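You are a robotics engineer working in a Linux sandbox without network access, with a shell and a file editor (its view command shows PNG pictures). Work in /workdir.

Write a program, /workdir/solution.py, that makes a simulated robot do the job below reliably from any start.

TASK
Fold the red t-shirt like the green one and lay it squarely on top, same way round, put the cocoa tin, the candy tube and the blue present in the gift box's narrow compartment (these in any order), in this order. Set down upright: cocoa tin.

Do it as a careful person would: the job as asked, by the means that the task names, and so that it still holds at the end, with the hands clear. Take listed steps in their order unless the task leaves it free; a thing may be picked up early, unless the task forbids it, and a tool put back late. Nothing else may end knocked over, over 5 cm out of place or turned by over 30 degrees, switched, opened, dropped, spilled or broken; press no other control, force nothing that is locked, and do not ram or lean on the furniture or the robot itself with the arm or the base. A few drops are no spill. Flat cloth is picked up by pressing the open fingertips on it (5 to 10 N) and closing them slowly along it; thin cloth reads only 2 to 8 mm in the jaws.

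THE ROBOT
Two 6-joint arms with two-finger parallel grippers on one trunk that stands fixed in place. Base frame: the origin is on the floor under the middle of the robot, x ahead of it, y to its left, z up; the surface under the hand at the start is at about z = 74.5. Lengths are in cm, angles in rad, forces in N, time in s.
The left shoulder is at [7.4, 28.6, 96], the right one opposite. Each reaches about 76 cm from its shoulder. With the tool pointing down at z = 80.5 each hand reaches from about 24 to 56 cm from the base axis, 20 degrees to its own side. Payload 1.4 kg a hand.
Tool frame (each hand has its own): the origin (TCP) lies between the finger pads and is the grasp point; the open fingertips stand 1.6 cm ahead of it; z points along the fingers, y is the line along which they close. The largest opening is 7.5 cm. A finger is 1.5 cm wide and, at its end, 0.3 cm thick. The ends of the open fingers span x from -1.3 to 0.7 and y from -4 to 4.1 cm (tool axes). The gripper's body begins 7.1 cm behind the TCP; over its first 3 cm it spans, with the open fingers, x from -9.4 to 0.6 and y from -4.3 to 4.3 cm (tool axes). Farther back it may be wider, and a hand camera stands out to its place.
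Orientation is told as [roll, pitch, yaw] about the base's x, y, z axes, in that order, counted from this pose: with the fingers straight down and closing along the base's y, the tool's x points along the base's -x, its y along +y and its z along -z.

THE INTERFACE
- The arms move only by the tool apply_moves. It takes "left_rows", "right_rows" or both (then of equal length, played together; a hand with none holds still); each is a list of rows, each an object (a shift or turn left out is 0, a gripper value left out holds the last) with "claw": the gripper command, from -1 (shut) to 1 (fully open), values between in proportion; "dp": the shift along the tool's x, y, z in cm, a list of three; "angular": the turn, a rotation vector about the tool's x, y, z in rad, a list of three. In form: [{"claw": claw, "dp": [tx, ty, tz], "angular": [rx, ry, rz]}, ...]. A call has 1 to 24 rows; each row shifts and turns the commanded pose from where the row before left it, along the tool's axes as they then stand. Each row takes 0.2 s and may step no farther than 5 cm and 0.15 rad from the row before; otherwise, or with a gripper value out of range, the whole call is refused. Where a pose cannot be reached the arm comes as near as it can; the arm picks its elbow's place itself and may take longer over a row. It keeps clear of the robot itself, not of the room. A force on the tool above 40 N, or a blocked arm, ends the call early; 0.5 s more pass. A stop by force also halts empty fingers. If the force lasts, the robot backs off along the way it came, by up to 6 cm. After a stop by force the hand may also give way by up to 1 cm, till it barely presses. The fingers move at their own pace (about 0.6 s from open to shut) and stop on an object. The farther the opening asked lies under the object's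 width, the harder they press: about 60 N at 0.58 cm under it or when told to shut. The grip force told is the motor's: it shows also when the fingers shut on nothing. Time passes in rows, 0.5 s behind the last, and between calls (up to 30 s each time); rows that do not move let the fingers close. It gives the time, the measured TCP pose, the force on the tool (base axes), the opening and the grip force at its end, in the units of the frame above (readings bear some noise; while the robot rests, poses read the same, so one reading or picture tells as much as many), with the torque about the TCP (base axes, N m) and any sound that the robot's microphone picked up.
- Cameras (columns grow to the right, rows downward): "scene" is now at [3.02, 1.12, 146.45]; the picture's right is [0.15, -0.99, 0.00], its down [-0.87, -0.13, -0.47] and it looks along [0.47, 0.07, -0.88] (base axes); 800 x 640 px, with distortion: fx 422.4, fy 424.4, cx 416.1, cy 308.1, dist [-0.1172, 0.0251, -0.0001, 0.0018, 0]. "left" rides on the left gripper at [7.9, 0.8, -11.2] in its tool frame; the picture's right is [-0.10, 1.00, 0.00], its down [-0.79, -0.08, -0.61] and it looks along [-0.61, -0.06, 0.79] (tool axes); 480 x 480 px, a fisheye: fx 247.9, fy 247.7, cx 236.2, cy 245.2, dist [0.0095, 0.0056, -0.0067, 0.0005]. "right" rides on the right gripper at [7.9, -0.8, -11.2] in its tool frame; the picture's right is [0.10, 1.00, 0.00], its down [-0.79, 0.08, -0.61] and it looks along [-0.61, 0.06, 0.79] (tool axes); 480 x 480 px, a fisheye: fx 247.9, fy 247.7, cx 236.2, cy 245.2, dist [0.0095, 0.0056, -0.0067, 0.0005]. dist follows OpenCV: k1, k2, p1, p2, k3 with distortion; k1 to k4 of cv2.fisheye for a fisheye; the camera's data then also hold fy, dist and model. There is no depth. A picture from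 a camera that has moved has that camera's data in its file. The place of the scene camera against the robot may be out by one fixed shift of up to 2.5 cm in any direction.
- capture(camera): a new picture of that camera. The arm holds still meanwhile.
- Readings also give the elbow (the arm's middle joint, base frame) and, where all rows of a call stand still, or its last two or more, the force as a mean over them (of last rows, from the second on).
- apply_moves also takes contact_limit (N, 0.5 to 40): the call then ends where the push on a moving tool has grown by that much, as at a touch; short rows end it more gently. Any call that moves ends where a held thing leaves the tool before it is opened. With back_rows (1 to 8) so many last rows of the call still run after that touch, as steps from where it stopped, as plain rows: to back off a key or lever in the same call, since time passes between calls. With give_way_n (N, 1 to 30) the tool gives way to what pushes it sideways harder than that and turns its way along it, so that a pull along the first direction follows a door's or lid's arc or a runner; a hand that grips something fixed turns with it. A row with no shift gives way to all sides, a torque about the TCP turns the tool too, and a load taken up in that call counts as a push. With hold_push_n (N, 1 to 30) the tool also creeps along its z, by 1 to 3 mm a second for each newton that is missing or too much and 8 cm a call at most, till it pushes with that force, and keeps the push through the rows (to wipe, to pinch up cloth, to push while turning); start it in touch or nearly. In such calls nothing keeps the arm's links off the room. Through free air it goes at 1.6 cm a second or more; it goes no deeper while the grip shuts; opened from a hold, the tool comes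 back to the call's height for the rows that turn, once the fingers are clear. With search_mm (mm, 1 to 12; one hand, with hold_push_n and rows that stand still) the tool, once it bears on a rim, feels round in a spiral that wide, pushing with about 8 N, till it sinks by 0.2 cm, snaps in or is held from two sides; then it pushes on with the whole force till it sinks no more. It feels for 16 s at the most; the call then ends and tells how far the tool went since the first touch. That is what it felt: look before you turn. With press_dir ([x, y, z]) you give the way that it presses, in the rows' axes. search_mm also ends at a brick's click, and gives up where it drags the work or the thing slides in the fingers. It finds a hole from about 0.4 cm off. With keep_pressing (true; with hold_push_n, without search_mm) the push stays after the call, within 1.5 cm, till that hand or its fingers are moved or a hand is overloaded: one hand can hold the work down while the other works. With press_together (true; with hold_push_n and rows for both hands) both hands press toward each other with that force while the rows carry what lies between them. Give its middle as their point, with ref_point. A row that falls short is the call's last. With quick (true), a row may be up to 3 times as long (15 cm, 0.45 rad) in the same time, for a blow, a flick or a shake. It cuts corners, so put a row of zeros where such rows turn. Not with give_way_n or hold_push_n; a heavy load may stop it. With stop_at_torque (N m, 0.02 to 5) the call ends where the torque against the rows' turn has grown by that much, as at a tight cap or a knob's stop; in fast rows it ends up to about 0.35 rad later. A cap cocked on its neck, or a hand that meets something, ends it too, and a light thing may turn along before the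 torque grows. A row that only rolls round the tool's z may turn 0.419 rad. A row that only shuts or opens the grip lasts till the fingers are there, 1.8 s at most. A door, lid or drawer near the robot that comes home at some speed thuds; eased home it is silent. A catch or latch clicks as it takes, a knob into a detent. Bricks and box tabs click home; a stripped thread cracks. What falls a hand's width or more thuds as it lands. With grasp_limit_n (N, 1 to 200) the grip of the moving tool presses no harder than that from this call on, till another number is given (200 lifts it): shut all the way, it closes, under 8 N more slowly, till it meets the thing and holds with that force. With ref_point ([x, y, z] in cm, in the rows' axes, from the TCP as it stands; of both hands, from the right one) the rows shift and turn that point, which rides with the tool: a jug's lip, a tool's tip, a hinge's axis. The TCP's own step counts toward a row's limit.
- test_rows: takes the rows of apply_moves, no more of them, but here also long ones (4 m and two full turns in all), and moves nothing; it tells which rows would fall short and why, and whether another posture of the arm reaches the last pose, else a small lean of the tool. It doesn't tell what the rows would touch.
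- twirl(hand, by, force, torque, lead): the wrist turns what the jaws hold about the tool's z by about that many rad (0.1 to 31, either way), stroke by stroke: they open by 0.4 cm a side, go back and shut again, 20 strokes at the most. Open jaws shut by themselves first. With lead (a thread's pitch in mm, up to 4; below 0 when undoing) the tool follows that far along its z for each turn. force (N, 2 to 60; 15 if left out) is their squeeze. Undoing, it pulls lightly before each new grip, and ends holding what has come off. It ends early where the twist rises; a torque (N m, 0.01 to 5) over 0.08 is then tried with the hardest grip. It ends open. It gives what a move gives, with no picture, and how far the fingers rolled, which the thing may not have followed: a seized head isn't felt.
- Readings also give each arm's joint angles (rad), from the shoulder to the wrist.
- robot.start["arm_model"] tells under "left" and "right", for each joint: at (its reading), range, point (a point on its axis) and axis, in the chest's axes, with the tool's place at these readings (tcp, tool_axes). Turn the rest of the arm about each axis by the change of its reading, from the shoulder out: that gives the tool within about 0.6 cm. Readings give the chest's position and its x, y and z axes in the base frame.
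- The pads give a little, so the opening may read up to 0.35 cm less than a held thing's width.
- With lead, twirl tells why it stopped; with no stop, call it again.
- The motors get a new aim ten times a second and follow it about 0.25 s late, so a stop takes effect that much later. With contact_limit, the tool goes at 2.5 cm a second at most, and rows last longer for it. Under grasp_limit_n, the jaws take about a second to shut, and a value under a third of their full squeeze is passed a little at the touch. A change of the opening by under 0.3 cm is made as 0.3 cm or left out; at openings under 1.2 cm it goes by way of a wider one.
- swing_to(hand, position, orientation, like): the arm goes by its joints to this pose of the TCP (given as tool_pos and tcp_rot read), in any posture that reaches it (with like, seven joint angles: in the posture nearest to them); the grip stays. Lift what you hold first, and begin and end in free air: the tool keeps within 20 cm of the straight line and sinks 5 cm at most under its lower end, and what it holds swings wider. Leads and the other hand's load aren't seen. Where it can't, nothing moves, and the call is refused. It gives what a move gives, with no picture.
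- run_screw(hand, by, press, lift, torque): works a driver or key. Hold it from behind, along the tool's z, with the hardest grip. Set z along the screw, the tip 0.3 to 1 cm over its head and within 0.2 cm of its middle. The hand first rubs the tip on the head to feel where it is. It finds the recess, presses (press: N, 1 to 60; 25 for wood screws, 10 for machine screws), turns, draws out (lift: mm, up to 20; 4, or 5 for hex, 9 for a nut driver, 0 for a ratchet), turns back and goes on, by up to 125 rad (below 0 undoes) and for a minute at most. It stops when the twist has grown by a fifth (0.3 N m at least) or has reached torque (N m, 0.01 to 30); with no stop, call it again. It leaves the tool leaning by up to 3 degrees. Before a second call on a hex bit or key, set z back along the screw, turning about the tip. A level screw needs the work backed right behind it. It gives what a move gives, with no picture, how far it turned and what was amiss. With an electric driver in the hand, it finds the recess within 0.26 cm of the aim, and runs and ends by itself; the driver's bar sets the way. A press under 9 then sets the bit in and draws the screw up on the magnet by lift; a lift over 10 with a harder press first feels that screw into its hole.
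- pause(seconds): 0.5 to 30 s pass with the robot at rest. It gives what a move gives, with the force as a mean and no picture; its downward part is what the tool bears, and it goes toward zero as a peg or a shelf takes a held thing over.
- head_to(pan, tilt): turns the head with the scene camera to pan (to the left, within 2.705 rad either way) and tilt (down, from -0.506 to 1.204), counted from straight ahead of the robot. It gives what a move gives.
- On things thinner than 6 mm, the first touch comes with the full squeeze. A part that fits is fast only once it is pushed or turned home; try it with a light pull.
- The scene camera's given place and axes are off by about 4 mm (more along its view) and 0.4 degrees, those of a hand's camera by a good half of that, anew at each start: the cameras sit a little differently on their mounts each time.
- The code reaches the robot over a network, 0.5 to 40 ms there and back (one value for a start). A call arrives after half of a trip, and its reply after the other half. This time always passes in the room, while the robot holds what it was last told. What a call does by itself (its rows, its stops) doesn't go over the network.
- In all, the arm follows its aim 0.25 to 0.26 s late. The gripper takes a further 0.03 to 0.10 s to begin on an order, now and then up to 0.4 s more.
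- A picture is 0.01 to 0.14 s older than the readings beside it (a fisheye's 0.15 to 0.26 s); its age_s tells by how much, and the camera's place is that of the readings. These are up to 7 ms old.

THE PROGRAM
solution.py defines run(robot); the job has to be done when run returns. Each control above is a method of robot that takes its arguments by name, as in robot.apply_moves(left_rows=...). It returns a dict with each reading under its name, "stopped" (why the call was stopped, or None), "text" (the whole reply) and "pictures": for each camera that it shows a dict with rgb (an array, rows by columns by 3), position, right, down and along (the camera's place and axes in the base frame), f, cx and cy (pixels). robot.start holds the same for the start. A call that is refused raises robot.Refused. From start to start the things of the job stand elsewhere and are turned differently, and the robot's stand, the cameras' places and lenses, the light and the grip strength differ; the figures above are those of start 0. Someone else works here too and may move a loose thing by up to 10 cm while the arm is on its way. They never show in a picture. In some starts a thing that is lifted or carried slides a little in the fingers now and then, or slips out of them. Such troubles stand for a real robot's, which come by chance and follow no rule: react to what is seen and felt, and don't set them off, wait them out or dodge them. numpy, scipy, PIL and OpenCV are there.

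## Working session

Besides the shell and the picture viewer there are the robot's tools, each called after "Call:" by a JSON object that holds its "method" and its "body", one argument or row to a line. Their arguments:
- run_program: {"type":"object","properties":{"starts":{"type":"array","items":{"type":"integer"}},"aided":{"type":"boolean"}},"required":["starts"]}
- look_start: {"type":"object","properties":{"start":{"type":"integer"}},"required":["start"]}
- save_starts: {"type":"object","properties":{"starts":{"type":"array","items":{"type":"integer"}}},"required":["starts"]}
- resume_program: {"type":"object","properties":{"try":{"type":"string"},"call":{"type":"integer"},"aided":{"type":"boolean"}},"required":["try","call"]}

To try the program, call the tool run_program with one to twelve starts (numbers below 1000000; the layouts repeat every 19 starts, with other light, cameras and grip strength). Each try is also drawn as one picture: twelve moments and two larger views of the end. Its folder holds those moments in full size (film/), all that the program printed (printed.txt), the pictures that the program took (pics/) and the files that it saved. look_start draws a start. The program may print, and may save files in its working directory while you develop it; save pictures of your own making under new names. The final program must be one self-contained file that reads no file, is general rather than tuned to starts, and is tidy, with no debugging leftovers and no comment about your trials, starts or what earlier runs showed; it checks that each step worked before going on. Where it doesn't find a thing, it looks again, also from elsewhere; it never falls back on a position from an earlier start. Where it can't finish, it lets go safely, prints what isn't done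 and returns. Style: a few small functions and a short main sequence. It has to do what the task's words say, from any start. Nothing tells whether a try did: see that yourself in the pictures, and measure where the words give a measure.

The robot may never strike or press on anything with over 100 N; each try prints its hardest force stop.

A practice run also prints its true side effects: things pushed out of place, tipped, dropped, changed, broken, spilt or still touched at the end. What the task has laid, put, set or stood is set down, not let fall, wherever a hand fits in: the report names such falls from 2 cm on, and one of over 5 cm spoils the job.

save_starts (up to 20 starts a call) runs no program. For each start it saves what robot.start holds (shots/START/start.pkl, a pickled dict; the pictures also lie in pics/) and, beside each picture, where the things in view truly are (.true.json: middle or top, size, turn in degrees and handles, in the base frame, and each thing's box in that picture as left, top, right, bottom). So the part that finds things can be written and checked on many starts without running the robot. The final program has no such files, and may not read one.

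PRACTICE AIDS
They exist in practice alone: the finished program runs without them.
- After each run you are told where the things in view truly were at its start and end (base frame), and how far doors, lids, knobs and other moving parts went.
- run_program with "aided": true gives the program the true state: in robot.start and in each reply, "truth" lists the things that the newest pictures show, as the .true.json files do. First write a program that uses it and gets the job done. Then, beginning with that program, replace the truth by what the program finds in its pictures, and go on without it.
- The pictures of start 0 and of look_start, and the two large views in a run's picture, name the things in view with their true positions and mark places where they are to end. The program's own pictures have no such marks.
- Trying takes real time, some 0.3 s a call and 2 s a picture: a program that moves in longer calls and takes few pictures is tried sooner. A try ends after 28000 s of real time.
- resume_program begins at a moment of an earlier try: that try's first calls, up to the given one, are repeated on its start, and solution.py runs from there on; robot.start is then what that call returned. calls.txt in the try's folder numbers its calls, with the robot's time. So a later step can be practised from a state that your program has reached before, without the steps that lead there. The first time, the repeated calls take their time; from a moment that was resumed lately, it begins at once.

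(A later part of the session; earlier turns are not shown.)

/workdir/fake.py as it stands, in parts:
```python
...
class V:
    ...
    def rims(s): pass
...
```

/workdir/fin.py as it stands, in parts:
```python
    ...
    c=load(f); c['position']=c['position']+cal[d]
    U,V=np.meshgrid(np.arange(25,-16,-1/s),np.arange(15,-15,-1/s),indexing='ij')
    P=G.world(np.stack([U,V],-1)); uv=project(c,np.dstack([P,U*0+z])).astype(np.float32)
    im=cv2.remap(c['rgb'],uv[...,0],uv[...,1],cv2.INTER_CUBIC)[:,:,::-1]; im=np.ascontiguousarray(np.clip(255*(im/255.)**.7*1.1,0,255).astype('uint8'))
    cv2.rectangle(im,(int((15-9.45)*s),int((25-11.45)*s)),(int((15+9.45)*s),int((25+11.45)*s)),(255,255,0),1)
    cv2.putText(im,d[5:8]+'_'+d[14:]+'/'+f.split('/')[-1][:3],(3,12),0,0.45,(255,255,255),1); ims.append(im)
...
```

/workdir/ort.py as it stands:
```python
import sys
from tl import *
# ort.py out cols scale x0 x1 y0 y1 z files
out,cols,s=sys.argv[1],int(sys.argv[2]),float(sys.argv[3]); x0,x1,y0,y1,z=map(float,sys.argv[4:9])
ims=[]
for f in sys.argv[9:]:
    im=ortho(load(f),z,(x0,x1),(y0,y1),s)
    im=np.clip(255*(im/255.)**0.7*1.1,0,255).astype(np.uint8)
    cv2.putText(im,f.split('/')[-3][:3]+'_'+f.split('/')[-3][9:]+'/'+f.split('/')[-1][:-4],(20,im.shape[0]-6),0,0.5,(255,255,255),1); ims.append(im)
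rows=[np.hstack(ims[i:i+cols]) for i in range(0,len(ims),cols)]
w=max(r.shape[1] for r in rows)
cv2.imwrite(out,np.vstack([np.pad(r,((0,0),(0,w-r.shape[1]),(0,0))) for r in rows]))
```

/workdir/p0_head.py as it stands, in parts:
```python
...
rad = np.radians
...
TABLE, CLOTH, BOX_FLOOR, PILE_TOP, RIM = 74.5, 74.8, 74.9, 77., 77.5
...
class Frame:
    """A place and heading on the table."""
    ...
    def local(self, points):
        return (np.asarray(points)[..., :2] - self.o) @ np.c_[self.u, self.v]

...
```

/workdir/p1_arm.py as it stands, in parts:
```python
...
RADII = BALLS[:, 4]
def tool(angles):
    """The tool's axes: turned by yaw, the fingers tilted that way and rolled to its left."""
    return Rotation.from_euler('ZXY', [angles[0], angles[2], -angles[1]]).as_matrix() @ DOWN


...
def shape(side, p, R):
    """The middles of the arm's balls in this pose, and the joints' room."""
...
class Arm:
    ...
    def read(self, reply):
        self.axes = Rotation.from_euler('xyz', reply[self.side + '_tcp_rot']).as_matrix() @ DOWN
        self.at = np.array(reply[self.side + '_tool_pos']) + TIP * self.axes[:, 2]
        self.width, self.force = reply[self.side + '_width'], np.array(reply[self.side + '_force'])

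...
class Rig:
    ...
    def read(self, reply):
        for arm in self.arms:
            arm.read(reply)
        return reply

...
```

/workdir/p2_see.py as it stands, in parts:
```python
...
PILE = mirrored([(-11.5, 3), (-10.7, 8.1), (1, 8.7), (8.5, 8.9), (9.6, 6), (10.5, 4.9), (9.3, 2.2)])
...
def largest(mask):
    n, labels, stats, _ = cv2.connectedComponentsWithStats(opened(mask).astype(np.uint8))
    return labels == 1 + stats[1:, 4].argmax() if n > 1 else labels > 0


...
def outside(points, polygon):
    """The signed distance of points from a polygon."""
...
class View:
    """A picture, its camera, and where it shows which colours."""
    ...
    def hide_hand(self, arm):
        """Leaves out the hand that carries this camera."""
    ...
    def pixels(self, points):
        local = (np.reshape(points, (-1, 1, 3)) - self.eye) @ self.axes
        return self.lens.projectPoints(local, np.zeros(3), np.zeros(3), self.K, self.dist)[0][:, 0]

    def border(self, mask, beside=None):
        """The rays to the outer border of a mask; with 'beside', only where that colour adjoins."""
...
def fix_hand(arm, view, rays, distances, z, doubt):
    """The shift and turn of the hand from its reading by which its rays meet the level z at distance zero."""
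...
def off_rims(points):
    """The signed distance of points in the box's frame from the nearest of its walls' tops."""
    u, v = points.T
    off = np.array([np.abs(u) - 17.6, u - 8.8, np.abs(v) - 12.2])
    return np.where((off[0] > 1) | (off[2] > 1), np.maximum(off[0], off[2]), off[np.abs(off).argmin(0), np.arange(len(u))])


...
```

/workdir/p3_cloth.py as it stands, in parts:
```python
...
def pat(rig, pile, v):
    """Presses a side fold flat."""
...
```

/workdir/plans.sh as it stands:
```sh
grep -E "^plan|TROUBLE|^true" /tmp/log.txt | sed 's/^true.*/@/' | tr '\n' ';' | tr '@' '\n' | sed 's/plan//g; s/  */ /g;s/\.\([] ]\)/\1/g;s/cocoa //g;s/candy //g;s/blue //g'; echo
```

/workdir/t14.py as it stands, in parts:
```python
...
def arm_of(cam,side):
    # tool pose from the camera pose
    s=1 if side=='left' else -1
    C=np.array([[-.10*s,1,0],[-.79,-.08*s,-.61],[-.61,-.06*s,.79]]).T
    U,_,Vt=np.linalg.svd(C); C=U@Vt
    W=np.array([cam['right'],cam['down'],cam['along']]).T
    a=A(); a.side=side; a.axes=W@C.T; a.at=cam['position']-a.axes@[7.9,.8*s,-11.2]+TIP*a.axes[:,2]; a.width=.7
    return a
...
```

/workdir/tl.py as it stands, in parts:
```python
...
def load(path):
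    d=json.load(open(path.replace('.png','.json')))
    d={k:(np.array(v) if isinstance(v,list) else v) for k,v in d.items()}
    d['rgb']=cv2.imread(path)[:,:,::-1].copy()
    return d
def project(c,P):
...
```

Call:
{"method": "run_program", "body": {
  "starts": [1,3,10,12,14,16],
  "aided": true
}}

```text
start 1: the program ran to its end; ended at 180 s after 121 calls; force stops 0; side effects: none; picture: runs/022_start1/film.png
truly, at the start (base frame, cm): red t-shirt middle [48.6, 35.6, 74.7], its own corners (two of the hem, then the upper outer ends) [[23.9, 21.3, 74.7], [27.2, 54.5, 74.7], [62.5, 59.6, 74.8], [57.6, 9.4, 74.8]], the middle of its top edge [68.8, 33.7, 74.7], 100% lying open; cocoa tin middle [33.6, -35.4, 77.5], turned -82.0 degrees; gift box's narrow compartment top [59.4, -17.8, 74.9], turned -92.0 degrees; candy tube middle [23.4, -30.9, 78.2], turned -173.0 degrees; blue present middle [43.1, -35.5, 76.3], turned 79.0 degrees; folded green t-shirt middle [41.3, -17.3, 75.9], turned -92.0 degrees; flat gift box middle [46.2, -17.4, 76.0], turned -92.0 degrees
truly, at the end (base frame, cm): red t-shirt middle [41.4, -16.7, 78.0], its own corners (two of the hem, then the upper outer ends) [[50.2, -11.4, 77.2], [52.6, -24.6, 76.8], [46.2, -17.8, 77.1], [43.0, -12.0, 77.1]], the middle of its top edge [51.9, -16.7, 77.3], 32% lying open; cocoa tin middle [33.6, -35.4, 77.5], turned -82.0 degrees; gift box's narrow compartment top [59.4, -17.8, 74.9], turned -92.0 degrees; candy tube middle [23.4, -30.9, 78.2], turned -173.0 degrees; blue present middle [43.1, -35.5, 76.3], turned 79.0 degrees; folded green t-shirt middle [41.4, -17.3, 75.9], turned -92.0 degrees; flat gift box middle [46.2, -17.4, 76.0], turned -92.0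 degrees

start 3: the program ran to its end; ended at 181 s after 119 calls; force stops 0; side effects: none; picture: runs/022_start3/film.png
truly, at the start (base frame, cm): red t-shirt middle [54.9, 36.4, 74.7], its own corners (two of the hem, then the upper outer ends) [[33.8, 17.2, 74.7], [30.0, 50.3, 74.7], [63.5, 62.7, 74.8], [69.2, 12.6, 74.8]], the middle of its top edge [75.1, 38.7, 74.7], 100% lying open; cocoa tin middle [51.3, -30.1, 77.5], turned 14.0 degrees; gift box's narrow compartment top [59.5, -9.4, 74.9], turned -91.0 degrees; candy tube middle [27.5, -27.6, 78.2], turned -157.0 degrees; blue present middle [37.7, -34.1, 76.3], turned -26.0 degrees; folded green t-shirt middle [41.4, -9.1, 75.9], turned -91.0 degrees; flat gift box middle [46.3, -9.2, 76.0], turned -91.0 degrees
truly, at the end (base frame, cm): red t-shirt middle [40.0, -9.2, 78.1], its own corners (two of the hem, then the upper outer ends) [[50.7, -4.1, 77.1], [51.0, -15.8, 77.1], [40.9, -8.3, 77.1], [42.2, -4.4, 77.1]], the middle of its top edge [49.7, -11.4, 78.5], 30% lying open; cocoa tin middle [51.3, -30.1, 77.5], turned 14.0 degrees; gift box's narrow compartment top [59.6, -9.4, 74.9], turned -91.0 degrees; candy tube middle [27.5, -27.6, 78.2], turned -157.0 degrees; blue present middle [37.7, -34.1, 76.3], turned -26.0 degrees; folded green t-shirt middle [41.5, -9.1, 75.9], turned -91.0 degrees

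start 10: the program ran to its end; ended at 124 s after 89 calls; force stops 0; side effects: eve tee is still touched; picture: runs/022_start10/film.png
truly, at the start (base frame, cm): red t-shirt middle [45.0, 30.3, 74.7], its own corners (two of the hem, then the upper outer ends) [[21.3, 14.4, 74.7], [22.5, 47.7, 74.7], [57.4, 55.1, 74.8], [55.6, 4.7, 74.8]], the middle of its top edge [65.3, 29.6, 74.7], 100% lying open; cocoa tin middle [21.1, -32.1, 77.5], turned 86.0 degrees; gift box's narrow compartment top [48.3, -9.9, 74.9], turned -89.0 degrees; candy tube middle [37.9, -28.5, 78.2], turned 172.0 degrees; blue present middle [46.2, -35.1, 76.3], turned -108.0 degrees; folded green t-shirt middle [30.1, -10.2, 75.9], turned -90.0 degrees; flat gift box middle [35.0, -10.1, 76.0], turned -89.0 degrees
truly, at the end (base frame, cm): red t-shirt middle [27.4, -18.5, 83.5], its own corners (two of the hem, then the upper outer ends) [[38.1, -17.4, 90.1], [37.7, -13.0, 77.1], [30.7, -11.3, 77.1], [29.6, -16.0, 78.5]], the middle of its top edge [37.6, -19.7, 84.1], 17% lying open; cocoa tin middle [21.1, -32.1, 77.5], turned 86.0 degrees; gift box's narrow compartment top [48.3, -9.9, 74.9], turned -89.0 degrees; candy tube middle [37.9, -28.5, 78.2], turned 172.0 degrees; blue present middle [46.2, -35.1, 76.3], turned -108.0 degrees; folded green t-shirt middle [30.1, -10.2, 75.9], turned -90.0 degrees; flat gift box middle [35.0, -10.1, 76.0], turned -89.0 degrees

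start 12: the program ran to its end; ended at 182 s after 124 calls; force stops 0; side effects: none; picture: runs/022_start12/film.png
truly, at the start (base frame, cm): red t-shirt middle [57.6, 34.0, 74.7], its own corners (two of the hem, then the upper outer ends) [[33.2, 19.3, 74.7], [35.8, 52.5, 74.7], [71.0, 58.3, 74.8], [67.1, 8.0, 74.8]], the middle of its top edge [77.8, 32.5, 74.7], 100% lying open; cocoa tin middle [33.1, -38.5, 77.5], turned 88.0 degrees; gift box's narrow compartment top [66.2, -15.6, 74.9], turned -79.0 degrees; candy tube middle [39.5, -41.2, 78.2], turned 111.0 degrees; blue present middle [53.7, -40.6, 76.3], turned 122.0 degrees; folded green t-shirt middle [48.4, -19.1, 75.9], turned -79.0 degrees; flat gift box middle [53.2, -18.1, 76.0], turned -79.0 degrees
truly, at the end (base frame, cm): red t-shirt middle [44.8, -19.0, 78.1], its own corners (two of the hem, then the upper outer ends) [[52.1, -11.3, 77.1], [56.0, -25.7, 77.1], [45.3, -18.9, 77.1], [45.5, -15.4, 77.1]], the middle of its top edge [54.8, -19.7, 78.1], 30% lying open; cocoa tin middle [33.1, -38.5, 77.5], turned 88.0 degrees; gift box's narrow compartment top [66.2, -15.6, 74.9], turned -79.0 degrees; candy tube middle [39.5, -41.2, 78.2], turned 111.0 degrees; blue present middle [53.7, -40.6, 76.3], turned 122.0 degrees; folded green t-shirt middle [48.5, -19.1, 75.9], turned -79.0 degrees

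start 14: the program ran to its end; ended at 185 s after 124 calls; force stops 0; side effects: none; picture: runs/022_start14/film.png
truly, at the start (base frame, cm): red t-shirt middle [54.1, 32.3, 74.7], its own corners (two of the hem, then the upper outer ends) [[30.1, 16.9, 74.7], [31.9, 50.1, 74.7], [66.9, 56.8, 74.8], [64.2, 6.4, 74.8]], the middle of its top edge [74.4, 31.2, 74.7], 100% lying open; cocoa tin middle [53.6, -35.0, 77.5], turned 94.0 degrees; gift box's narrow compartment top [68.0, -10.5, 74.9], turned -83.0 degrees; candy tube middle [29.4, -20.3, 78.2], turned 56.0 degrees; blue present middle [31.1, -31.9, 76.3], turned -124.0 degrees; folded green t-shirt middle [50.0, -12.7, 75.9], turned -84.0 degrees; flat gift box middle [54.9, -12.1, 76.0], turned -83.0 degrees
truly, at the end (base frame, cm): red t-shirt middle [47.7, -12.0, 77.8], its own corners (two of the hem, then the upper outer ends) [[52.0, -3.1, 75.1], [59.9, -19.4, 77.1], [51.0, -11.7, 77.1], [47.3, -5.0, 77.1]], the middle of its top edge [58.1, -12.0, 78.1], 31% lying open; cocoa tin middle [53.6, -35.0, 77.5], turned 94.0 degrees; gift box's narrow compartment top [68.0, -10.5, 74.9], turned -83.0 degrees; candy tube middle [29.4, -20.3, 78.2], turned 56.0 degrees; blue present middle [31.1, -31.9, 76.3], turned -124.0 degrees

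start 16: the program ran to its end; ended at 177 s after 122 calls; force stops 0; side effects: none; picture: runs/022_start16/film.png
truly, at the start (base frame, cm): red t-shirt middle [53.6, 21.2, 74.7], its own corners (two of the hem, then the upper outer ends) [[32.2, 2.3, 74.7], [28.9, 35.4, 74.7], [62.5, 47.4, 74.8], [67.5, -2.8, 74.8]], the middle of its top edge [73.8, 23.2, 74.7], 100% lying open; cocoa tin middle [33.8, -44.0, 77.5], turned 58.0 degrees; gift box's narrow compartment top [65.6, -24.5, 74.9], turned -104.0 degrees; candy tube middle [56.2, -45.7, 78.2], turned -141.0 degrees; blue present middle [43.4, -45.0, 76.3], turned -163.0 degrees; folded green t-shirt middle [47.9, -20.2, 75.9], turned -104.0 degrees; flat gift box middle [52.7, -21.4, 76.0], turned -104.0 degrees
truly, at the end (base frame, cm): red t-shirt middle [47.3, -20.0, 77.8], its own corners (two of the hem, then the upper outer ends) [[58.2, -16.3, 77.1], [55.1, -29.9, 77.1], [51.1, -23.5, 77.1], [47.2, -18.3, 77.1]], the middle of its top edge [57.0, -22.5, 77.5], 32% lying open; cocoa tin middle [33.8, -44.0, 77.5], turned 58.0 degrees; gift box's narrow compartment top [65.6, -24.5, 74.9], turned -104.0 degrees; candy tube middle [56.2, -45.7, 78.2], turned -141.0 degrees; blue present middle [43.4, -45.0, 76.3], turned -163.0 degrees; folded green t-shirt middle [48.0, -20.2, 75.9], turned -104.0 degrees
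```

```bash
cd /workdir; F=""; for k in 3 2 1; do for s in 1 3 12 14 16; do F="$F $(ls runs/022_start$s/pics/*scene.png | tail -$k | head -1)"; done; done; sed -i 's/np.arange(25,-16,-1\/s)/np.arange(16,-16,-1\/s)/; s/(25-11.45)/(16-11.45)/; s/(25+11.45)/(16+11.45)/' fin.py; python fin.py v/f1.png 5 11 79.5 $F; for s in 1 3 10 12 14 16; do echo == $s; grep -E "^(TRUE (END)|near|drag|   widths|LAPSE|TROUBLE|stopped|fix)" runs/022_start$s/log.txt | cut -c1-190 | sed 's/own.*neck/neck/' | awk '/^fix/{n++; if(n==6||n==8)print; next} /widths/{printf "%s ",$0; next} {print}'; done
```

```text
== 1
   widths [0.22, 0.18]    widths [0.22] drag 9.0
near 21.8 edge v -9.2..-9.5
fix left [-0.5  0.7  0.6] [-2. -0.  3.] 0.67 202
   widths [0.44] fix right [-0.5  0.3 -0. ] [ 1.  1. -0.] 0.9 210
   widths [0.85] TRUE END corners [[8.0, 9.2], [-12.1, 7.9], [-7.6, -9.9], [10.8, -10.2]] neck [9.  0.3] top 81.2
TRUE END corners [[7.3, 10.8], [-10.9, 10.0], [-6.1, -10.2], [11.1, -10.0]] neck [9.6 0.3] top 81.0
TRUE END corners [[7.7, 11.1], [-10.5, 9.7], [-4.8, -10.6], [12.2, -9.8]] neck [10.6  1. ] top 80.7
== 3
   widths [0.22, 0.29]    widths [0.22] drag 8.1
near 22.1 edge v -9.5..-9.6
fix left [-0.6  1.2  0.5] [1. 9. 2.] 0.57 206
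   widths [0.4] fix right [ 0.  -0.4 -0.1] [ 1.  1. -5.] 0.88 209
   widths [0.5] TRUE END corners [[-10.1, 8.8], [-13.5, -8.6], [9.0, -11.3], [8.1, 7.5]] neck [ 7.6 -2.7] top 81.7
TRUE END corners [[-10.1, 9.9], [-13.4, -8.3], [9.2, -11.1], [6.3, 9.3]] neck [ 7.7 -2.4] top 80.6
TRUE END corners [[-9.7, 9.8], [-12.4, -8.7], [10.0, -10.8], [6.7, 9.5]] neck [ 8.3 -2.2] top 80.6
== 10
   widths [0.33, 0.18]    widths [0.22] drag 9.0
near 20.3 edge v -6.7..-8.4
fix left [-0.5 -1.   0.2] [ 1. -4. -2.] 0.69 202
   widths [0.46] fix right [ 2.3  1.  -0. ] [ 1. -3. -1.] 0.89 203
   widths [0.48] LAPSE stopped in row 4 (right hand): the arm was blocked (forearm on something outside); the commanded pose is now the measured one []
TROUBLE t=123 l [ 35.8 -16.7  91.5] d[0. 0. 0.] a[ -0.  -3. -35.] F[-1.  2. -1.] w 0.44 | r [ 18.7 -19.7  92.2] d[0. 0. 0.] a[ 2. 19. -1.] F[ 4. -2. -0.] w 0.44
stopped in row 4 (right hand): the arm was blocked (forearm on something outside); the commanded pose is now the measured one
== 12
   widths [0.23, 0.19]    widths [0.21] drag 6.4
near 22.3 edge v -10.4..-9.6
fix left [3.2 2.3 0.4] [ 0.  1. -0.] 0.96 207
   widths [0.63] fix right [ 0.8 -0.4  0.1] [-1.  1.  1.] 0.82 203
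   widths [0.78] TRUE END corners [[5.4, 7.3], [-11.9, 9.5], [-13.3, -8.9], [4.5, -11.8]] neck [ 5.2 -2.1] top 81.8
TRUE END corners [[5.8, 8.0], [-11.2, 11.5], [-13.2, -8.9], [4.8, -11.7]] neck [ 5.6 -2. ] top 81.6
TRUE END corners [[6.2, 8.2], [-11.0, 11.3], [-12.8, -9.3], [5.4, -11.6]] neck [ 6.2 -1.8] top 81.1
== 14
   widths [0.19, 0.32]    widths [0.22] drag 9.0
near 22.1 edge v -9.9..-9.8
fix left [3.5 2.2 0.4] [-0. -1. -1.] 0.93 205
   widths [0.38] fix right [ 0.5 -1.1 -0.1] [-1.  2.  1.] 0.77 206
   widths [0.83] TRUE END corners [[5.4, 10.4], [-11.6, 9.8], [-12.5, -9.4], [8.3, -10.9]] neck [ 7.4 -0.4] top 81.3
TRUE END corners [[5.8, 10.6], [-11.4, 11.1], [-12.3, -9.3], [8.5, -10.8]] neck [ 7.7 -0.2] top 80.3
TRUE END corners [[5.8, 10.6], [-11.2, 10.9], [-11.9, -9.5], [9.0, -10.7]] neck [ 8.1 -0.2] top 80.3
== 16
   widths [0.2, 0.23]    widths [0.23] drag 2.9
near 22.2 edge v -9.5..-9.0
fix left [ 1.2 -1.2  0.2] [ 2. -0.  2.] 0.67 201
   widths [0.46] fix right [ 0.3 -0.3  0.5] [-2. -1.  1.] 0.78 206
   widths [0.49] TRUE END corners [[-10.8, 9.3], [-11.3, -10.1], [9.0, -11.6], [8.7, 9.8]] neck [ 8.6 -0.1] top 81.3
TRUE END corners [[-9.8, 11.3], [-11.1, -9.9], [9.0, -11.6], [9.8, 9.2]] neck [ 8.7 -0.2] top 80.0
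TRUE END corners [[-9.5, 11.1], [-10.4, -9.9], [9.6, -11.3], [10.1, 9.4]] neck [ 9.4 -0. ] top 80.0
```

View /workdir/v/f1.png

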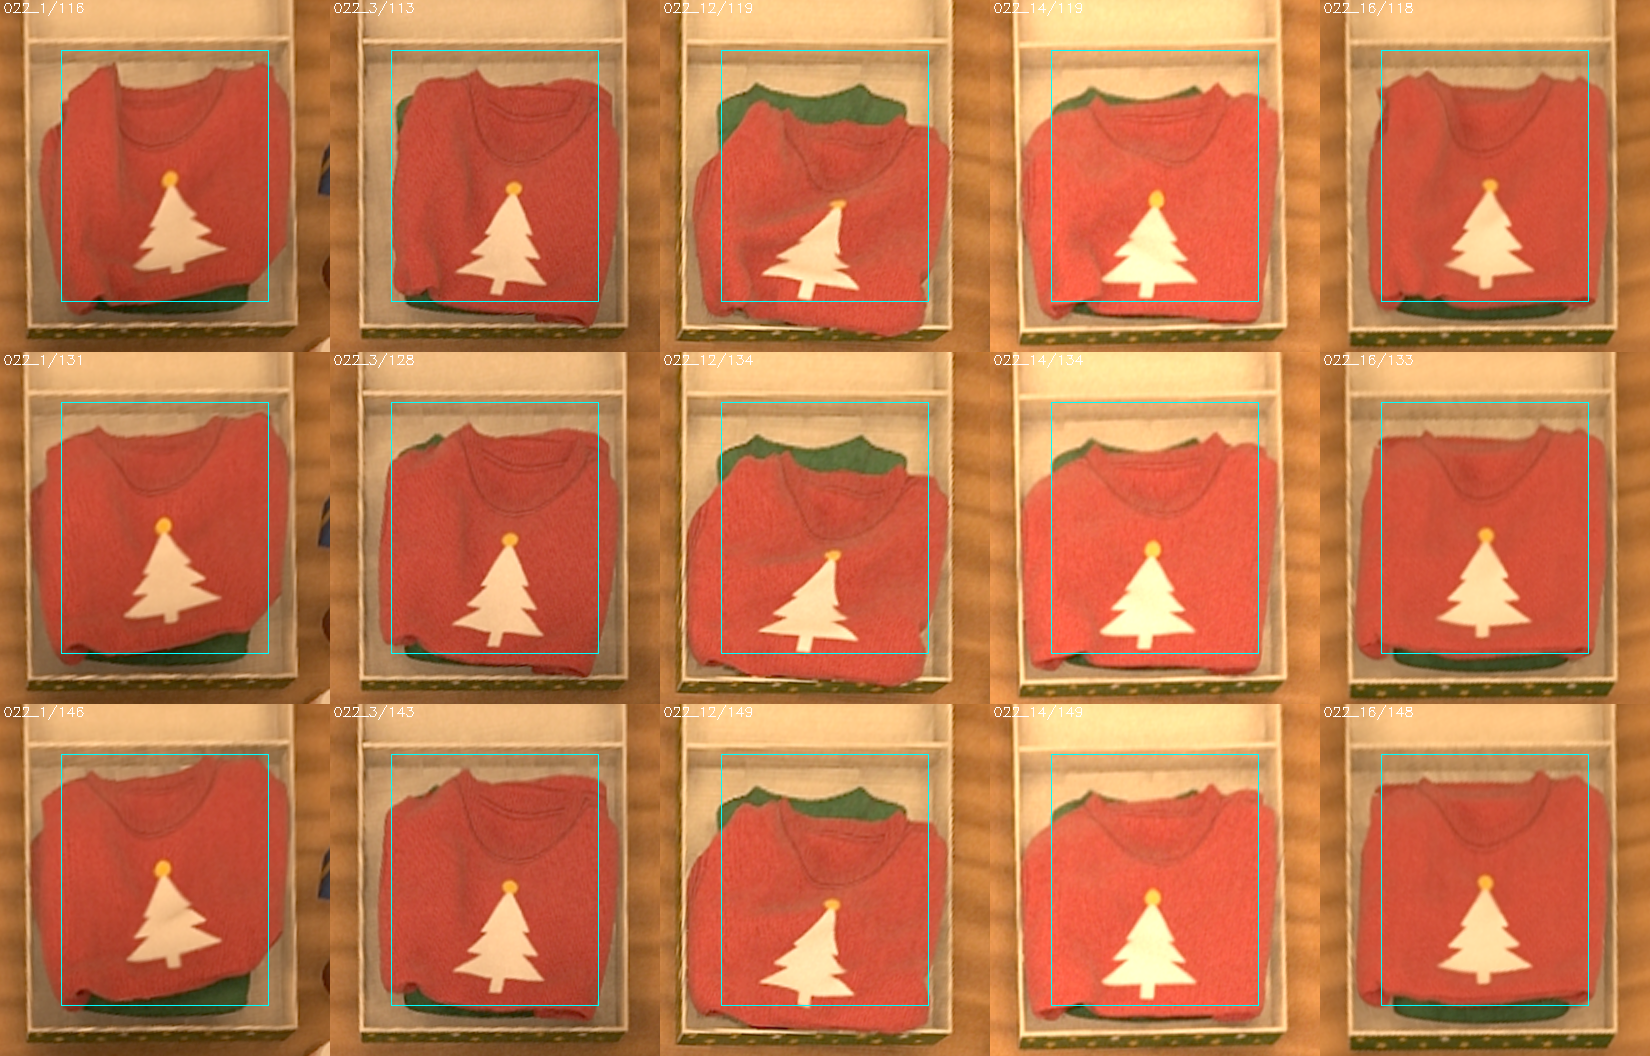

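```bash
cd /workdir
cat > t15.py <<'EOF'
# t15.py runs... : the rim fixes of the dry run at the box, against the true box
from t14 import *
ims=[]
for d in sys.argv[1:]:
    n=int(d.split('start')[1])%19
    T={t['name']:t for t in json.load(open(f'shots/{n}/pics/000_scene.true.json'))['things']}
    B=Frame(T['flat gift box']['centre'],rad(T['flat gift box']['yaw']+90))
    print(d)
    for side,k in (('left',4),('right',3)):
        f=sorted(glob.glob(d+f'/pics/*{side}.png'))[k]
        cam=load(f); a=arm_of(cam,side); a.width=5.2; v=View(cam).hide_hand(a)
        print('  ',f[-13:],a.at.round(1),end=' ')
        rays=v.rims()
        fx=box_fix(a,v,B) if 'box_fix' in globals() else fix_hand(a,v,rays,lambda p:off_rims(B.local(p)),RIM,1.5)
        im=np.ascontiguousarray(cam['rgb'][:,:,::-1]); px=v.pixels(v.eye+rays).round().astype(int); im[px[:,1],px[:,0]]=(255,0,255)
        if fx:
            cam['position']=a.at+fx[0]+fx[1]@(cam['position']-a.at)
            for k in ('right','down','along'): cam[k]=fx[1]@cam[k]
            P=[B(u,w,RIM) for u in (-17.6,8.8,17.6) for w in np.arange(-12.2,12.3,1)]+[B(u,w,RIM) for w in (-12.2,12.2) for u in np.arange(-17.6,17.7,1)]
            for u,w in project(cam,P): cv2.circle(im,(int(u),int(w)),1,(255,255,0),-1)
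        ims.append(im[:340])
cv2.imwrite('v/f5.png',np.vstack([np.hstack(ims[i:i+4]) for i in range(0,len(ims),4)]))
EOF
python t15.py runs/022_start{1,3,10,12,14,16}
```

```text
runs/022_start1
   /067_left.png [ 46.5 -12.4  86.2] fix left [-0.  -0.3  0.5] [-3. -1.  2.] 0.84 209
   084_right.png [ 34.3 -12.4  85.4] fix right [ 0.2 -0.6 -0.1] [ 1.  1. -1.] 0.9 210
runs/022_start3
   /064_left.png [46.9 -4.6 84.9] fix left [-0.4  0.8  0.5] [ 0. 10.  2.] 0.61 205
   080_right.png [34.9 -4.7 85.9] fix right [-0.  -0.7 -0.1] [ 0.  0. -5.] 0.87 209
runs/022_start10
   /067_left.png [36.5 -6.  85.6] fix left [-0.3 -0.9  0.2] [ 1. -3. -1.] 0.68 202
   083_right.png [22.9 -6.6 85.5] fix right [ 2.4  1.  -0. ] [ 1. -4. -0.] 0.9 224
runs/022_start12
   /068_left.png [ 53.5 -13.9  85.5] fix left [2.8 2.2 0.1] [-1.  1. -0.] 0.97 206
   085_right.png [ 41.8 -16.   85.9] fix right [ 0.1 -0.7  0.1] [-1.  1.  1.] 0.83 201
runs/022_start14
   /069_left.png [55.6 -7.2 85.6] fix left [2.9 1.4 0.4] [-0. -1. -1.] 0.89 212
   086_right.png [43.4 -9.1 85.8] fix right [-0.3 -1.7 -0.2] [-1.  1.  1.] 0.76 205
runs/022_start16
   /070_left.png [ 54.6 -17.4  85.5] fix left [ 4.2 -2.   1.2] [3. 8. 4.] 0.66 202
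   086_right.png [ 42.7 -15.2  85.5] fix right [ 0.  -0.1  0.5] [-1.  0.  0.] 0.78 205
```

View /workdir/v/f5.png

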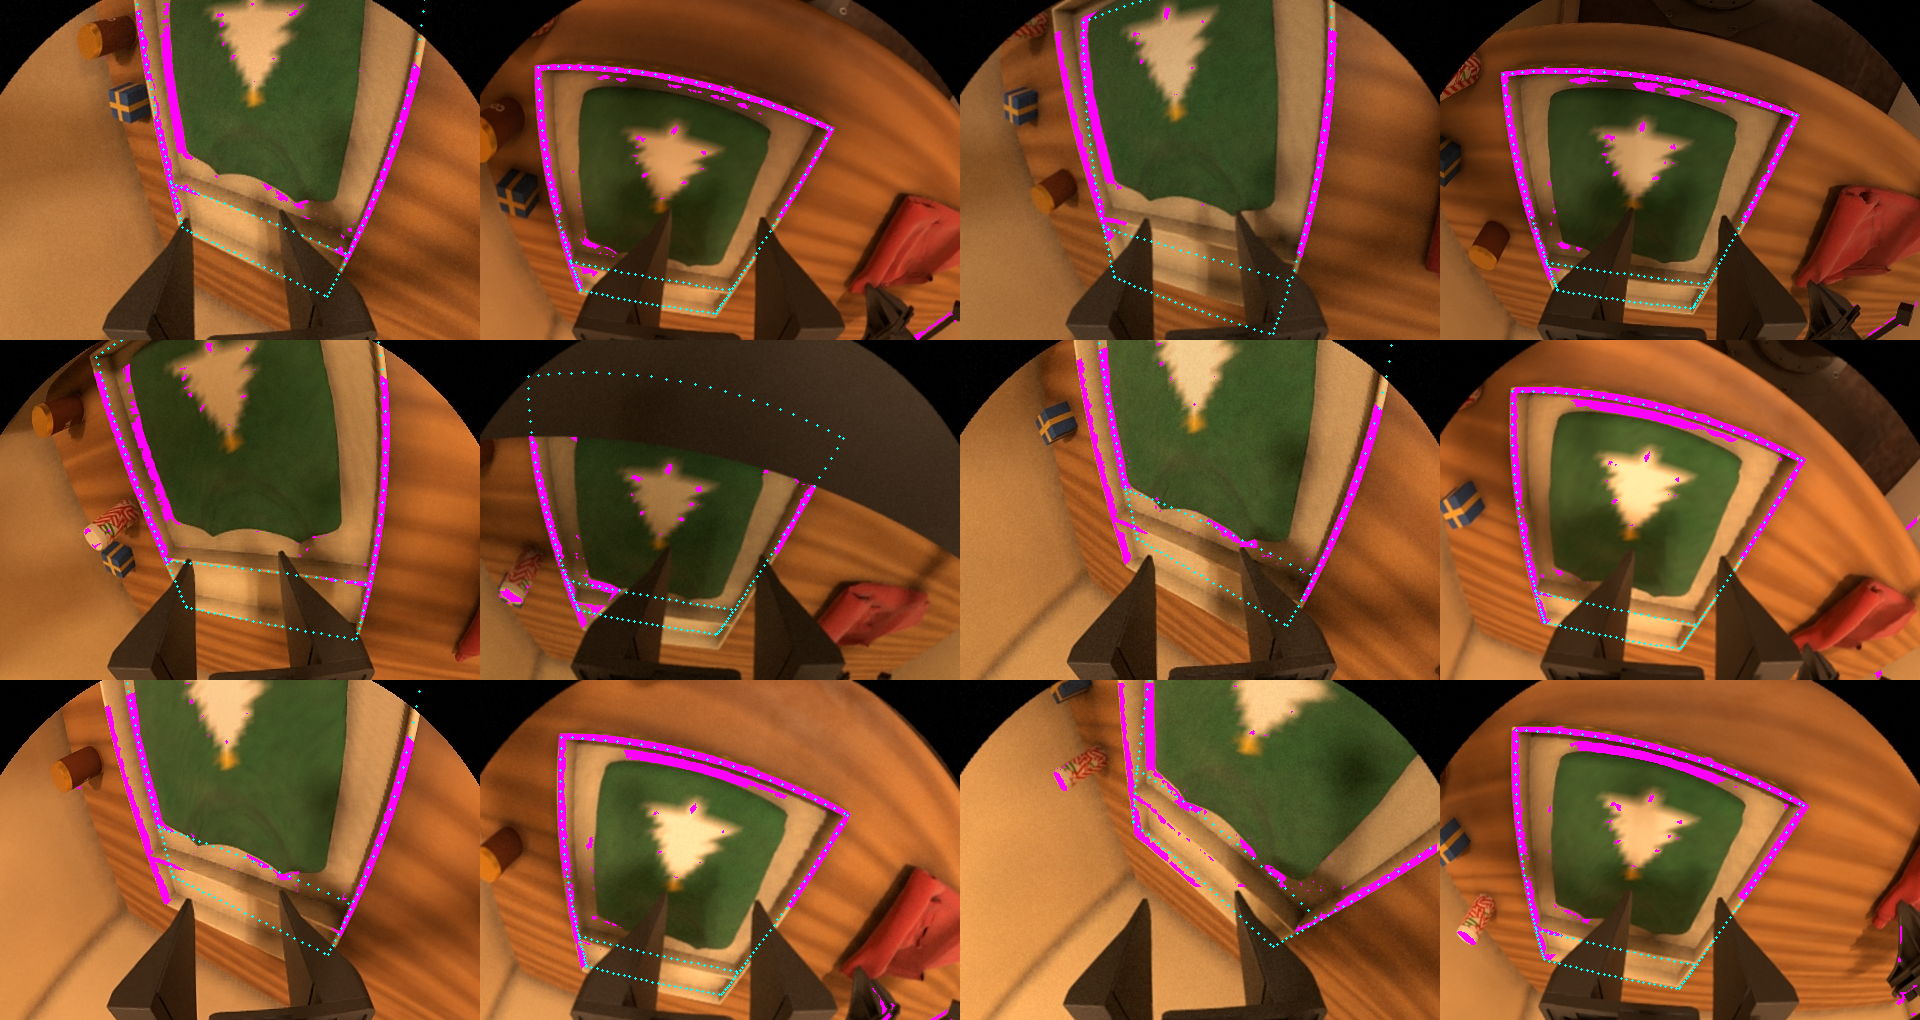

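```bash
cd /workdir; cat > t15.py <<'EOF'
# t15.py runs... : the fixes of the dry run at the box, against the true pile
from t14 import *
ims=[]
for d in sys.argv[1:]:
    n=int(d.split('start')[1])%19
    T={t['name']:t for t in json.load(open(f'shots/{n}/pics/000_scene.true.json'))['things']}
    B,G=(Frame(T[k]['centre'],rad(T[k]['yaw']+90)) for k in ('flat gift box','folded green t-shirt'))
    print(d)
    for side,k in (('left',4),('right',3)):
        f=sorted(glob.glob(d+f'/pics/*{side}.png'))[k]
        cam=load(f); a=arm_of(cam,side); a.width=5.2; v=View(cam).hide_hand(a)
        print('  ',f[-13:],a.at.round(1),end=' ')
        rays=v.border(largest(v.green),v.pale|v.wood)
        fx=fix_hand(a,v,rays,lambda p:outside(G.local(p),PILE),PILE_TOP-.5,1.5)
        im=np.ascontiguousarray(cam['rgb'][:,:,::-1]); px=v.pixels(v.eye+rays).round().astype(int); im[px[:,1],px[:,0]]=(255,0,255)
        if fx:
            cam['position']=a.at+fx[0]+fx[1]@(cam['position']-a.at)
            for k in ('right','down','along'): cam[k]=fx[1]@cam[k]
            P=[B(u,w,RIM) for u in (-17.6,8.8,17.6) for w in np.arange(-12.2,12.3,1)]+[B(u,w,RIM) for w in (-12.2,12.2) for u in np.arange(-17.6,17.7,1)]+[G(*p,76.5) for p in PILE]
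            for u,w in project(cam,P): cv2.circle(im,(int(u),int(w)),1,(255,255,0),-1)
        ims.append(im[:340])
cv2.imwrite('v/f5.png',np.vstack([np.hstack(ims[i:i+4]) for i in range(0,len(ims),4)]))
EOF
python t15.py runs/022_start{1,3,10,12,14,16}; python - <<'EOF'
exec(open('/workdir/p0_head.py').read()); exec(open('/workdir/p1_arm.py').read())
for p,a in (([18.7,-19.7,92.2],[2,19,-1]),([21.2,-20.2,93.6],[7,20,1]),([21.2,-20.2,93.6],[7,0,1]),([21.2,-20.2,93.6],[7,20,20]),([21.2,-20.2,93.6],[7,20,-20])):
    b,_=shape('right',np.array(p),tool(rad(a))); k=(b[:,1]-RADII).argmin(); print(b[k].round(1),k,(b[:,1]-RADII).min().round(1))
EOF
grep -E "^(survey|hang)" runs/022_start10/log.txt
```

```text
runs/022_start1
   /067_left.png [ 46.5 -12.4  86.2] fix left [-0.3 -0.4  0.1] [-3. -3.  3.] 0.81 290
   084_right.png [ 34.3 -12.4  85.4] fix right [-0.2 -0.3 -0.5] [ 1. -1. -1.] 0.68 244
runs/022_start3
   /064_left.png [46.9 -4.6 84.9] fix left [-0.8  0.5  0.3] [ 3. -2.  2.] 0.76 219
   080_right.png [34.9 -4.7 85.9] fix right [-0.3 -0.5 -0.6] [ 0. -0. -4.] 0.72 270
runs/022_start10
   /067_left.png [36.5 -6.  85.6] fix left [-0.7 -1.   0. ] [ 1. -6. -2.] 0.85 202
   083_right.png [22.9 -6.6 85.5] fix right [-3.1  0.9 -0.7] [ 3. -0. -5.] 0.63 201
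runs/022_start12
   /068_left.png [ 53.5 -13.9  85.5] fix left [-0.5  1.2 -0.3] [ 3.  3. -0.] 0.77 216
   085_right.png [ 41.8 -16.   85.9] fix right [-0.5 -0.5 -0.2] [-2. -2.  2.] 1.0 213
runs/022_start14
   /069_left.png [55.6 -7.2 85.6] fix left [-0.7  0.3 -0.8] [ 5. -3. -1.] 0.86 255
   086_right.png [43.4 -9.1 85.8] fix right [-0.7 -1.2 -0.6] [-2.  0.  0.] 1.0 208
runs/022_start16
   /070_left.png [ 54.6 -17.4  85.5] fix left [-0.2  0.2 -0.4] [-2. -3.  2.] 1.0 360
   086_right.png [ 42.7 -15.2  85.5] fix right [-0.5  0.3 -0.1] [-3. -3.  1.] 1.0 220
[ -0.5 -36.3 120. ] 22 -42.3
[ -1.2 -35.  120.3] 22 -41.0
[  5.8 -30.1 123.1] 22 -36.1
[ -4.9 -32.5 118.7] 22 -38.5
[  4.7 -31.7 122.6] 22 -37.7
survey -43.0 [ 0.   0.  -0.9]
hang    t=115 l [ 35.9  -7.2 110.3] d[ 0.8 -0.1 -0.3] a[ -1.   1. -44.] F[-3.  1. -2.] w 0.44 | r [ 18.4  -9.  109.4] d[-0.7 -0.5 -0.4] a[12. 26. 13.] F[2. 0. 1.] w 0.46
```

View /workdir/v/f5.png

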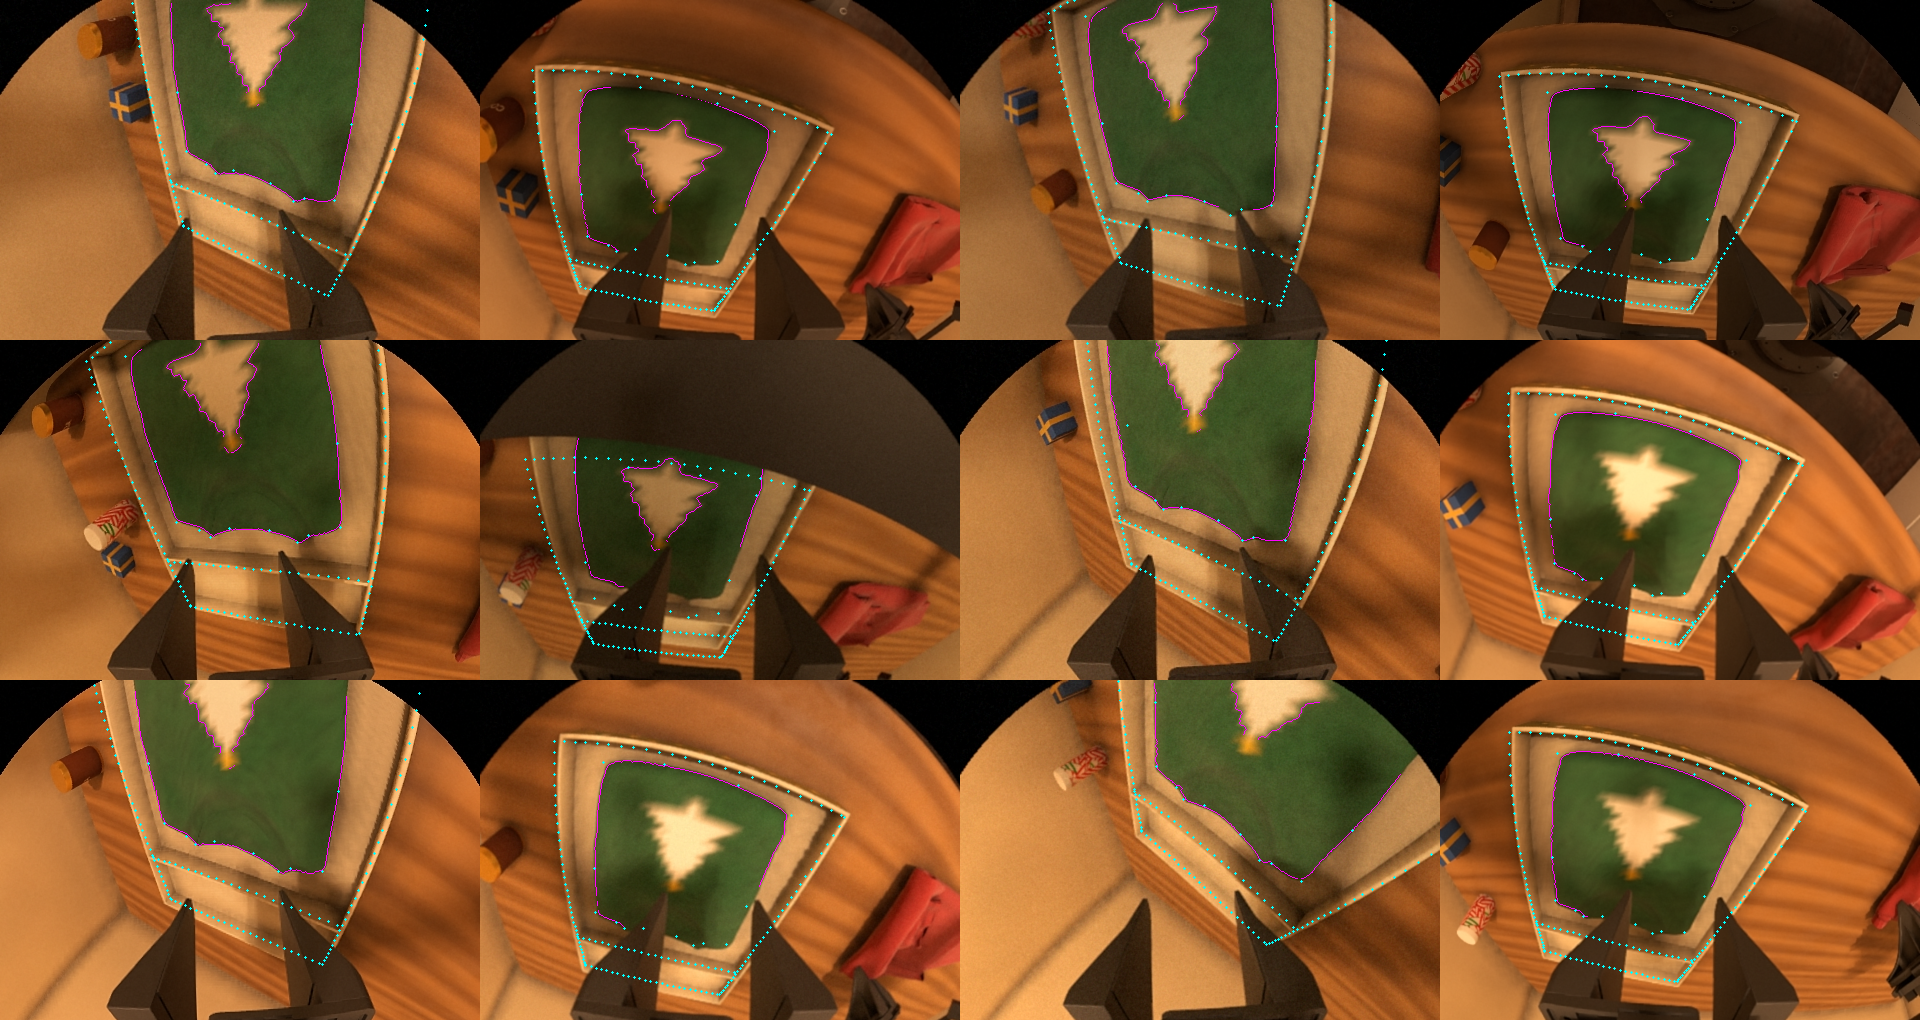

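```bash
cd /workdir; for s in 1 3 10 12 14 16; do echo == $s; awk '/^drag|^expect|^near|^upper/{print} /^TRUE  /{print prev3; print} /^place/{prev3=prev2; prev2=$0} /^there/{print} /^pressed/{print}' runs/022_start$s/log.txt | sed 's/corners.*own/own/; s/ a\[[^]]*\]//g; s/ F\[[^]]*\]//g' | cut -c1-150; done | head -64; F=""; for k in 4 5; do for s in 1 3 10 12 14 16; do F="$F $(ls runs/022_start$s/pics/*scene.png | sed -n ${k}p)"; done; done; python ort.py v/f4.png 3 8 25 62 -5 63 75.5 $F
```

```text
== 1
upper (9.7 20.5 11°)
there   t=37 l [45.4 42.2 76.2] d[-0.1  1.2 -0.8] w 0.22 | r [51.3 14.2 75.9] d[ 0.1 -1.6 -1.4] w 0.18
pressed t=40 l [47.8 43.8 74.7] d[ 0.2  0.2 -1.7] w 3.00 | r [54.  13.4 76. ] d[ 0.1 -0.2 -3. ] w 3.03
place (8.7 23.8 10°) 1.0
TRUE  own [[42.2, -19.2], [39.4, 12.6], [35.2, 23.6], [35.0, -26.2]] neck [44.  -1.5] top 77.3
drag 9.0
there   t=67 l [40.2 24.1 77.6] d[-0.5 -0.6 -0.6] w 0.22
expect (10.2 14.9 10°)
place (9.2 15.8 11°) 1.0
TRUE  own [[42.4, -5.3], [39.1, 12.5], [35.2, 23.6], [34.7, 2.8]] neck [43.4 -1.8] top 78.7
near 21.8 edge v -9.2..-9.5
== 3
upper (9.2 29.2 5°)
there   t=37 l [47.4 46.9 76.6] d[-0.8  0.9 -1.3] w 0.22 | r [49.6 17.9 76.6] d[ 0.5 -0.7 -1.6] w 0.29
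pressed t=41 l [49.  47.8 74.6] d[ 0.3  0.1 -2.2] w 3.02 | r [53.5 18.7 76.8] d[-0.7 -1.2 -4. ] w 2.95
place (9.8 28.1 8°) 1.0
TRUE  own [[38.4, -18.2], [39.7, 13.7], [34.5, 24.4], [34.6, -25.3]] neck [42.7 -0.7] top 76.7
drag 8.1
there   t=66 l [40.3 27.6 77.5] d[ 0.3 -0.2 -0.3] w 0.22
expect (10.9 20.0 8°)
place (10.8 18.5 11°) 1.0
TRUE  own [[38.3, -0.9], [39.6, 13.8], [34.4, 24.5], [33.4, 2.7]] neck [42.7 -0.9] top 78.4
near 22.1 edge v -9.5..-9.6
== 10
upper (9.0 29.5 2°)
there   t=34 l [47.6 45.7 76.4] d[-0.4 -0.1 -1.4] w 0.31 | r [48.7 16.3 76.2] d[-0.  -0.8 -2.2] w 0.18
pressed t=38 l [49.9 46.1 74.8] d[-0.  -0.4 -2.5] w 3.04 | r [51.8 16.7 75.5] d[-0.4 -1.1 -3.4] w 2.97
place (9.2 29.7 4°) 0.99
TRUE  own [[41.9, -15.8], [42.8, 14.6], [34.8, 24.9], [35.0, -24.7]] neck [43.4  0.1] top 77.5
drag 9.0
there   t=65 l [39.8 28.3 77.3] d[-0.3 -0.3 -0.3] w 0.22
expect (9.9 20.8 4°)
place (10.6 18.0 10°) 1.0
TRUE  own [[41.9, -6.1], [42.6, 14.4], [35.0, 25.1], [33.4, 6.6]] neck [42.4 -0.5] top 78.3
near 20.3 edge v -6.7..-8.4
== 12
upper (13.3 23.7 4°)
there   t=37 l [51.5 41.  76.2] d[-0.4  0.3 -0.8] w 0.21 | r [53.7 11.9 76.7] d[ 0.  -0.9 -1.8] w 0.19
pressed t=41 l [54.3 41.8 74.9] d[-0.5 -0.4 -2. ] w 3.02 | r [57.2 12.6 76.5] d[-0.8 -1.3 -3.9] w 2.96
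place (15.5 19.6 11°) 1.0
TRUE  own [[37.7, -17.4], [38.8, 14.5], [34.1, 24.8], [33.9, -25.1]] neck [42.5 -0. ] top 77.1
drag 6.4
there   t=69 l [45.  22.1 77.3] d[ 0.6 -0.2  0.5] w 0.21
expect (16.8 13.4 11°)
place (15.3 16.5 10°) 1.0
TRUE  own [[38.8, -1.7], [38.9, 14.5], [33.9, 25.0], [32.4, 1.3]] neck [42.5 -0.3] top 79.1
near 22.3 edge v -10.4..-9.6
== 14
upper (10.1 27.4 4°)
there   t=37 l [48.5 44.9 76.6] d[-0.7  0.6 -1.4] w 0.19 | r [50.6 16.  76.7] d[-0.  -1.3 -2.2] w 0.32
pressed t=40 l [50.7 45.7 74.7] d[-0.2 -0.1 -2.4] w 2.98 | r [54.3 17.  77.2] d[-1.  -2.1 -5.1] w 3.01
place (11.7 23.6 9°) 1.0
TRUE  own [[38.0, -17.7], [39.5, 14.0], [34.0, 24.4], [33.9, -25.5]] neck [42.5 -0.7] top 77.2
drag 9.0
there   t=68 l [41.5 22.9 77.4] d[-0.4 -0.3 -0.5] w 0.22
expect (13.2 14.7 9°)
place (12.0 16.4 10°) 1.0
TRUE  own [[39.1, -2.7], [39.4, 13.7], [34.0, 24.4], [32.6, 2.8]] neck [42.1 -1. ] top 79.0
near 22.1 edge v -9.9..-9.8
== 16
upper (8.7 20.1 2°)
there   t=35 l [47.2 36.1 76.2] d[-0.5  0.2 -1. ] w 0.20 | r [48.1  6.7 75.5] d[ 0.3 -0.7 -1.1] w 0.23
pressed t=38 l [49.3 36.5 74.8] d[ 0.1 -0.2 -2.1] w 3.00 | r [51.2  6.5 75.1] d[-0.1 -0.5 -2.4] w 3.04
```

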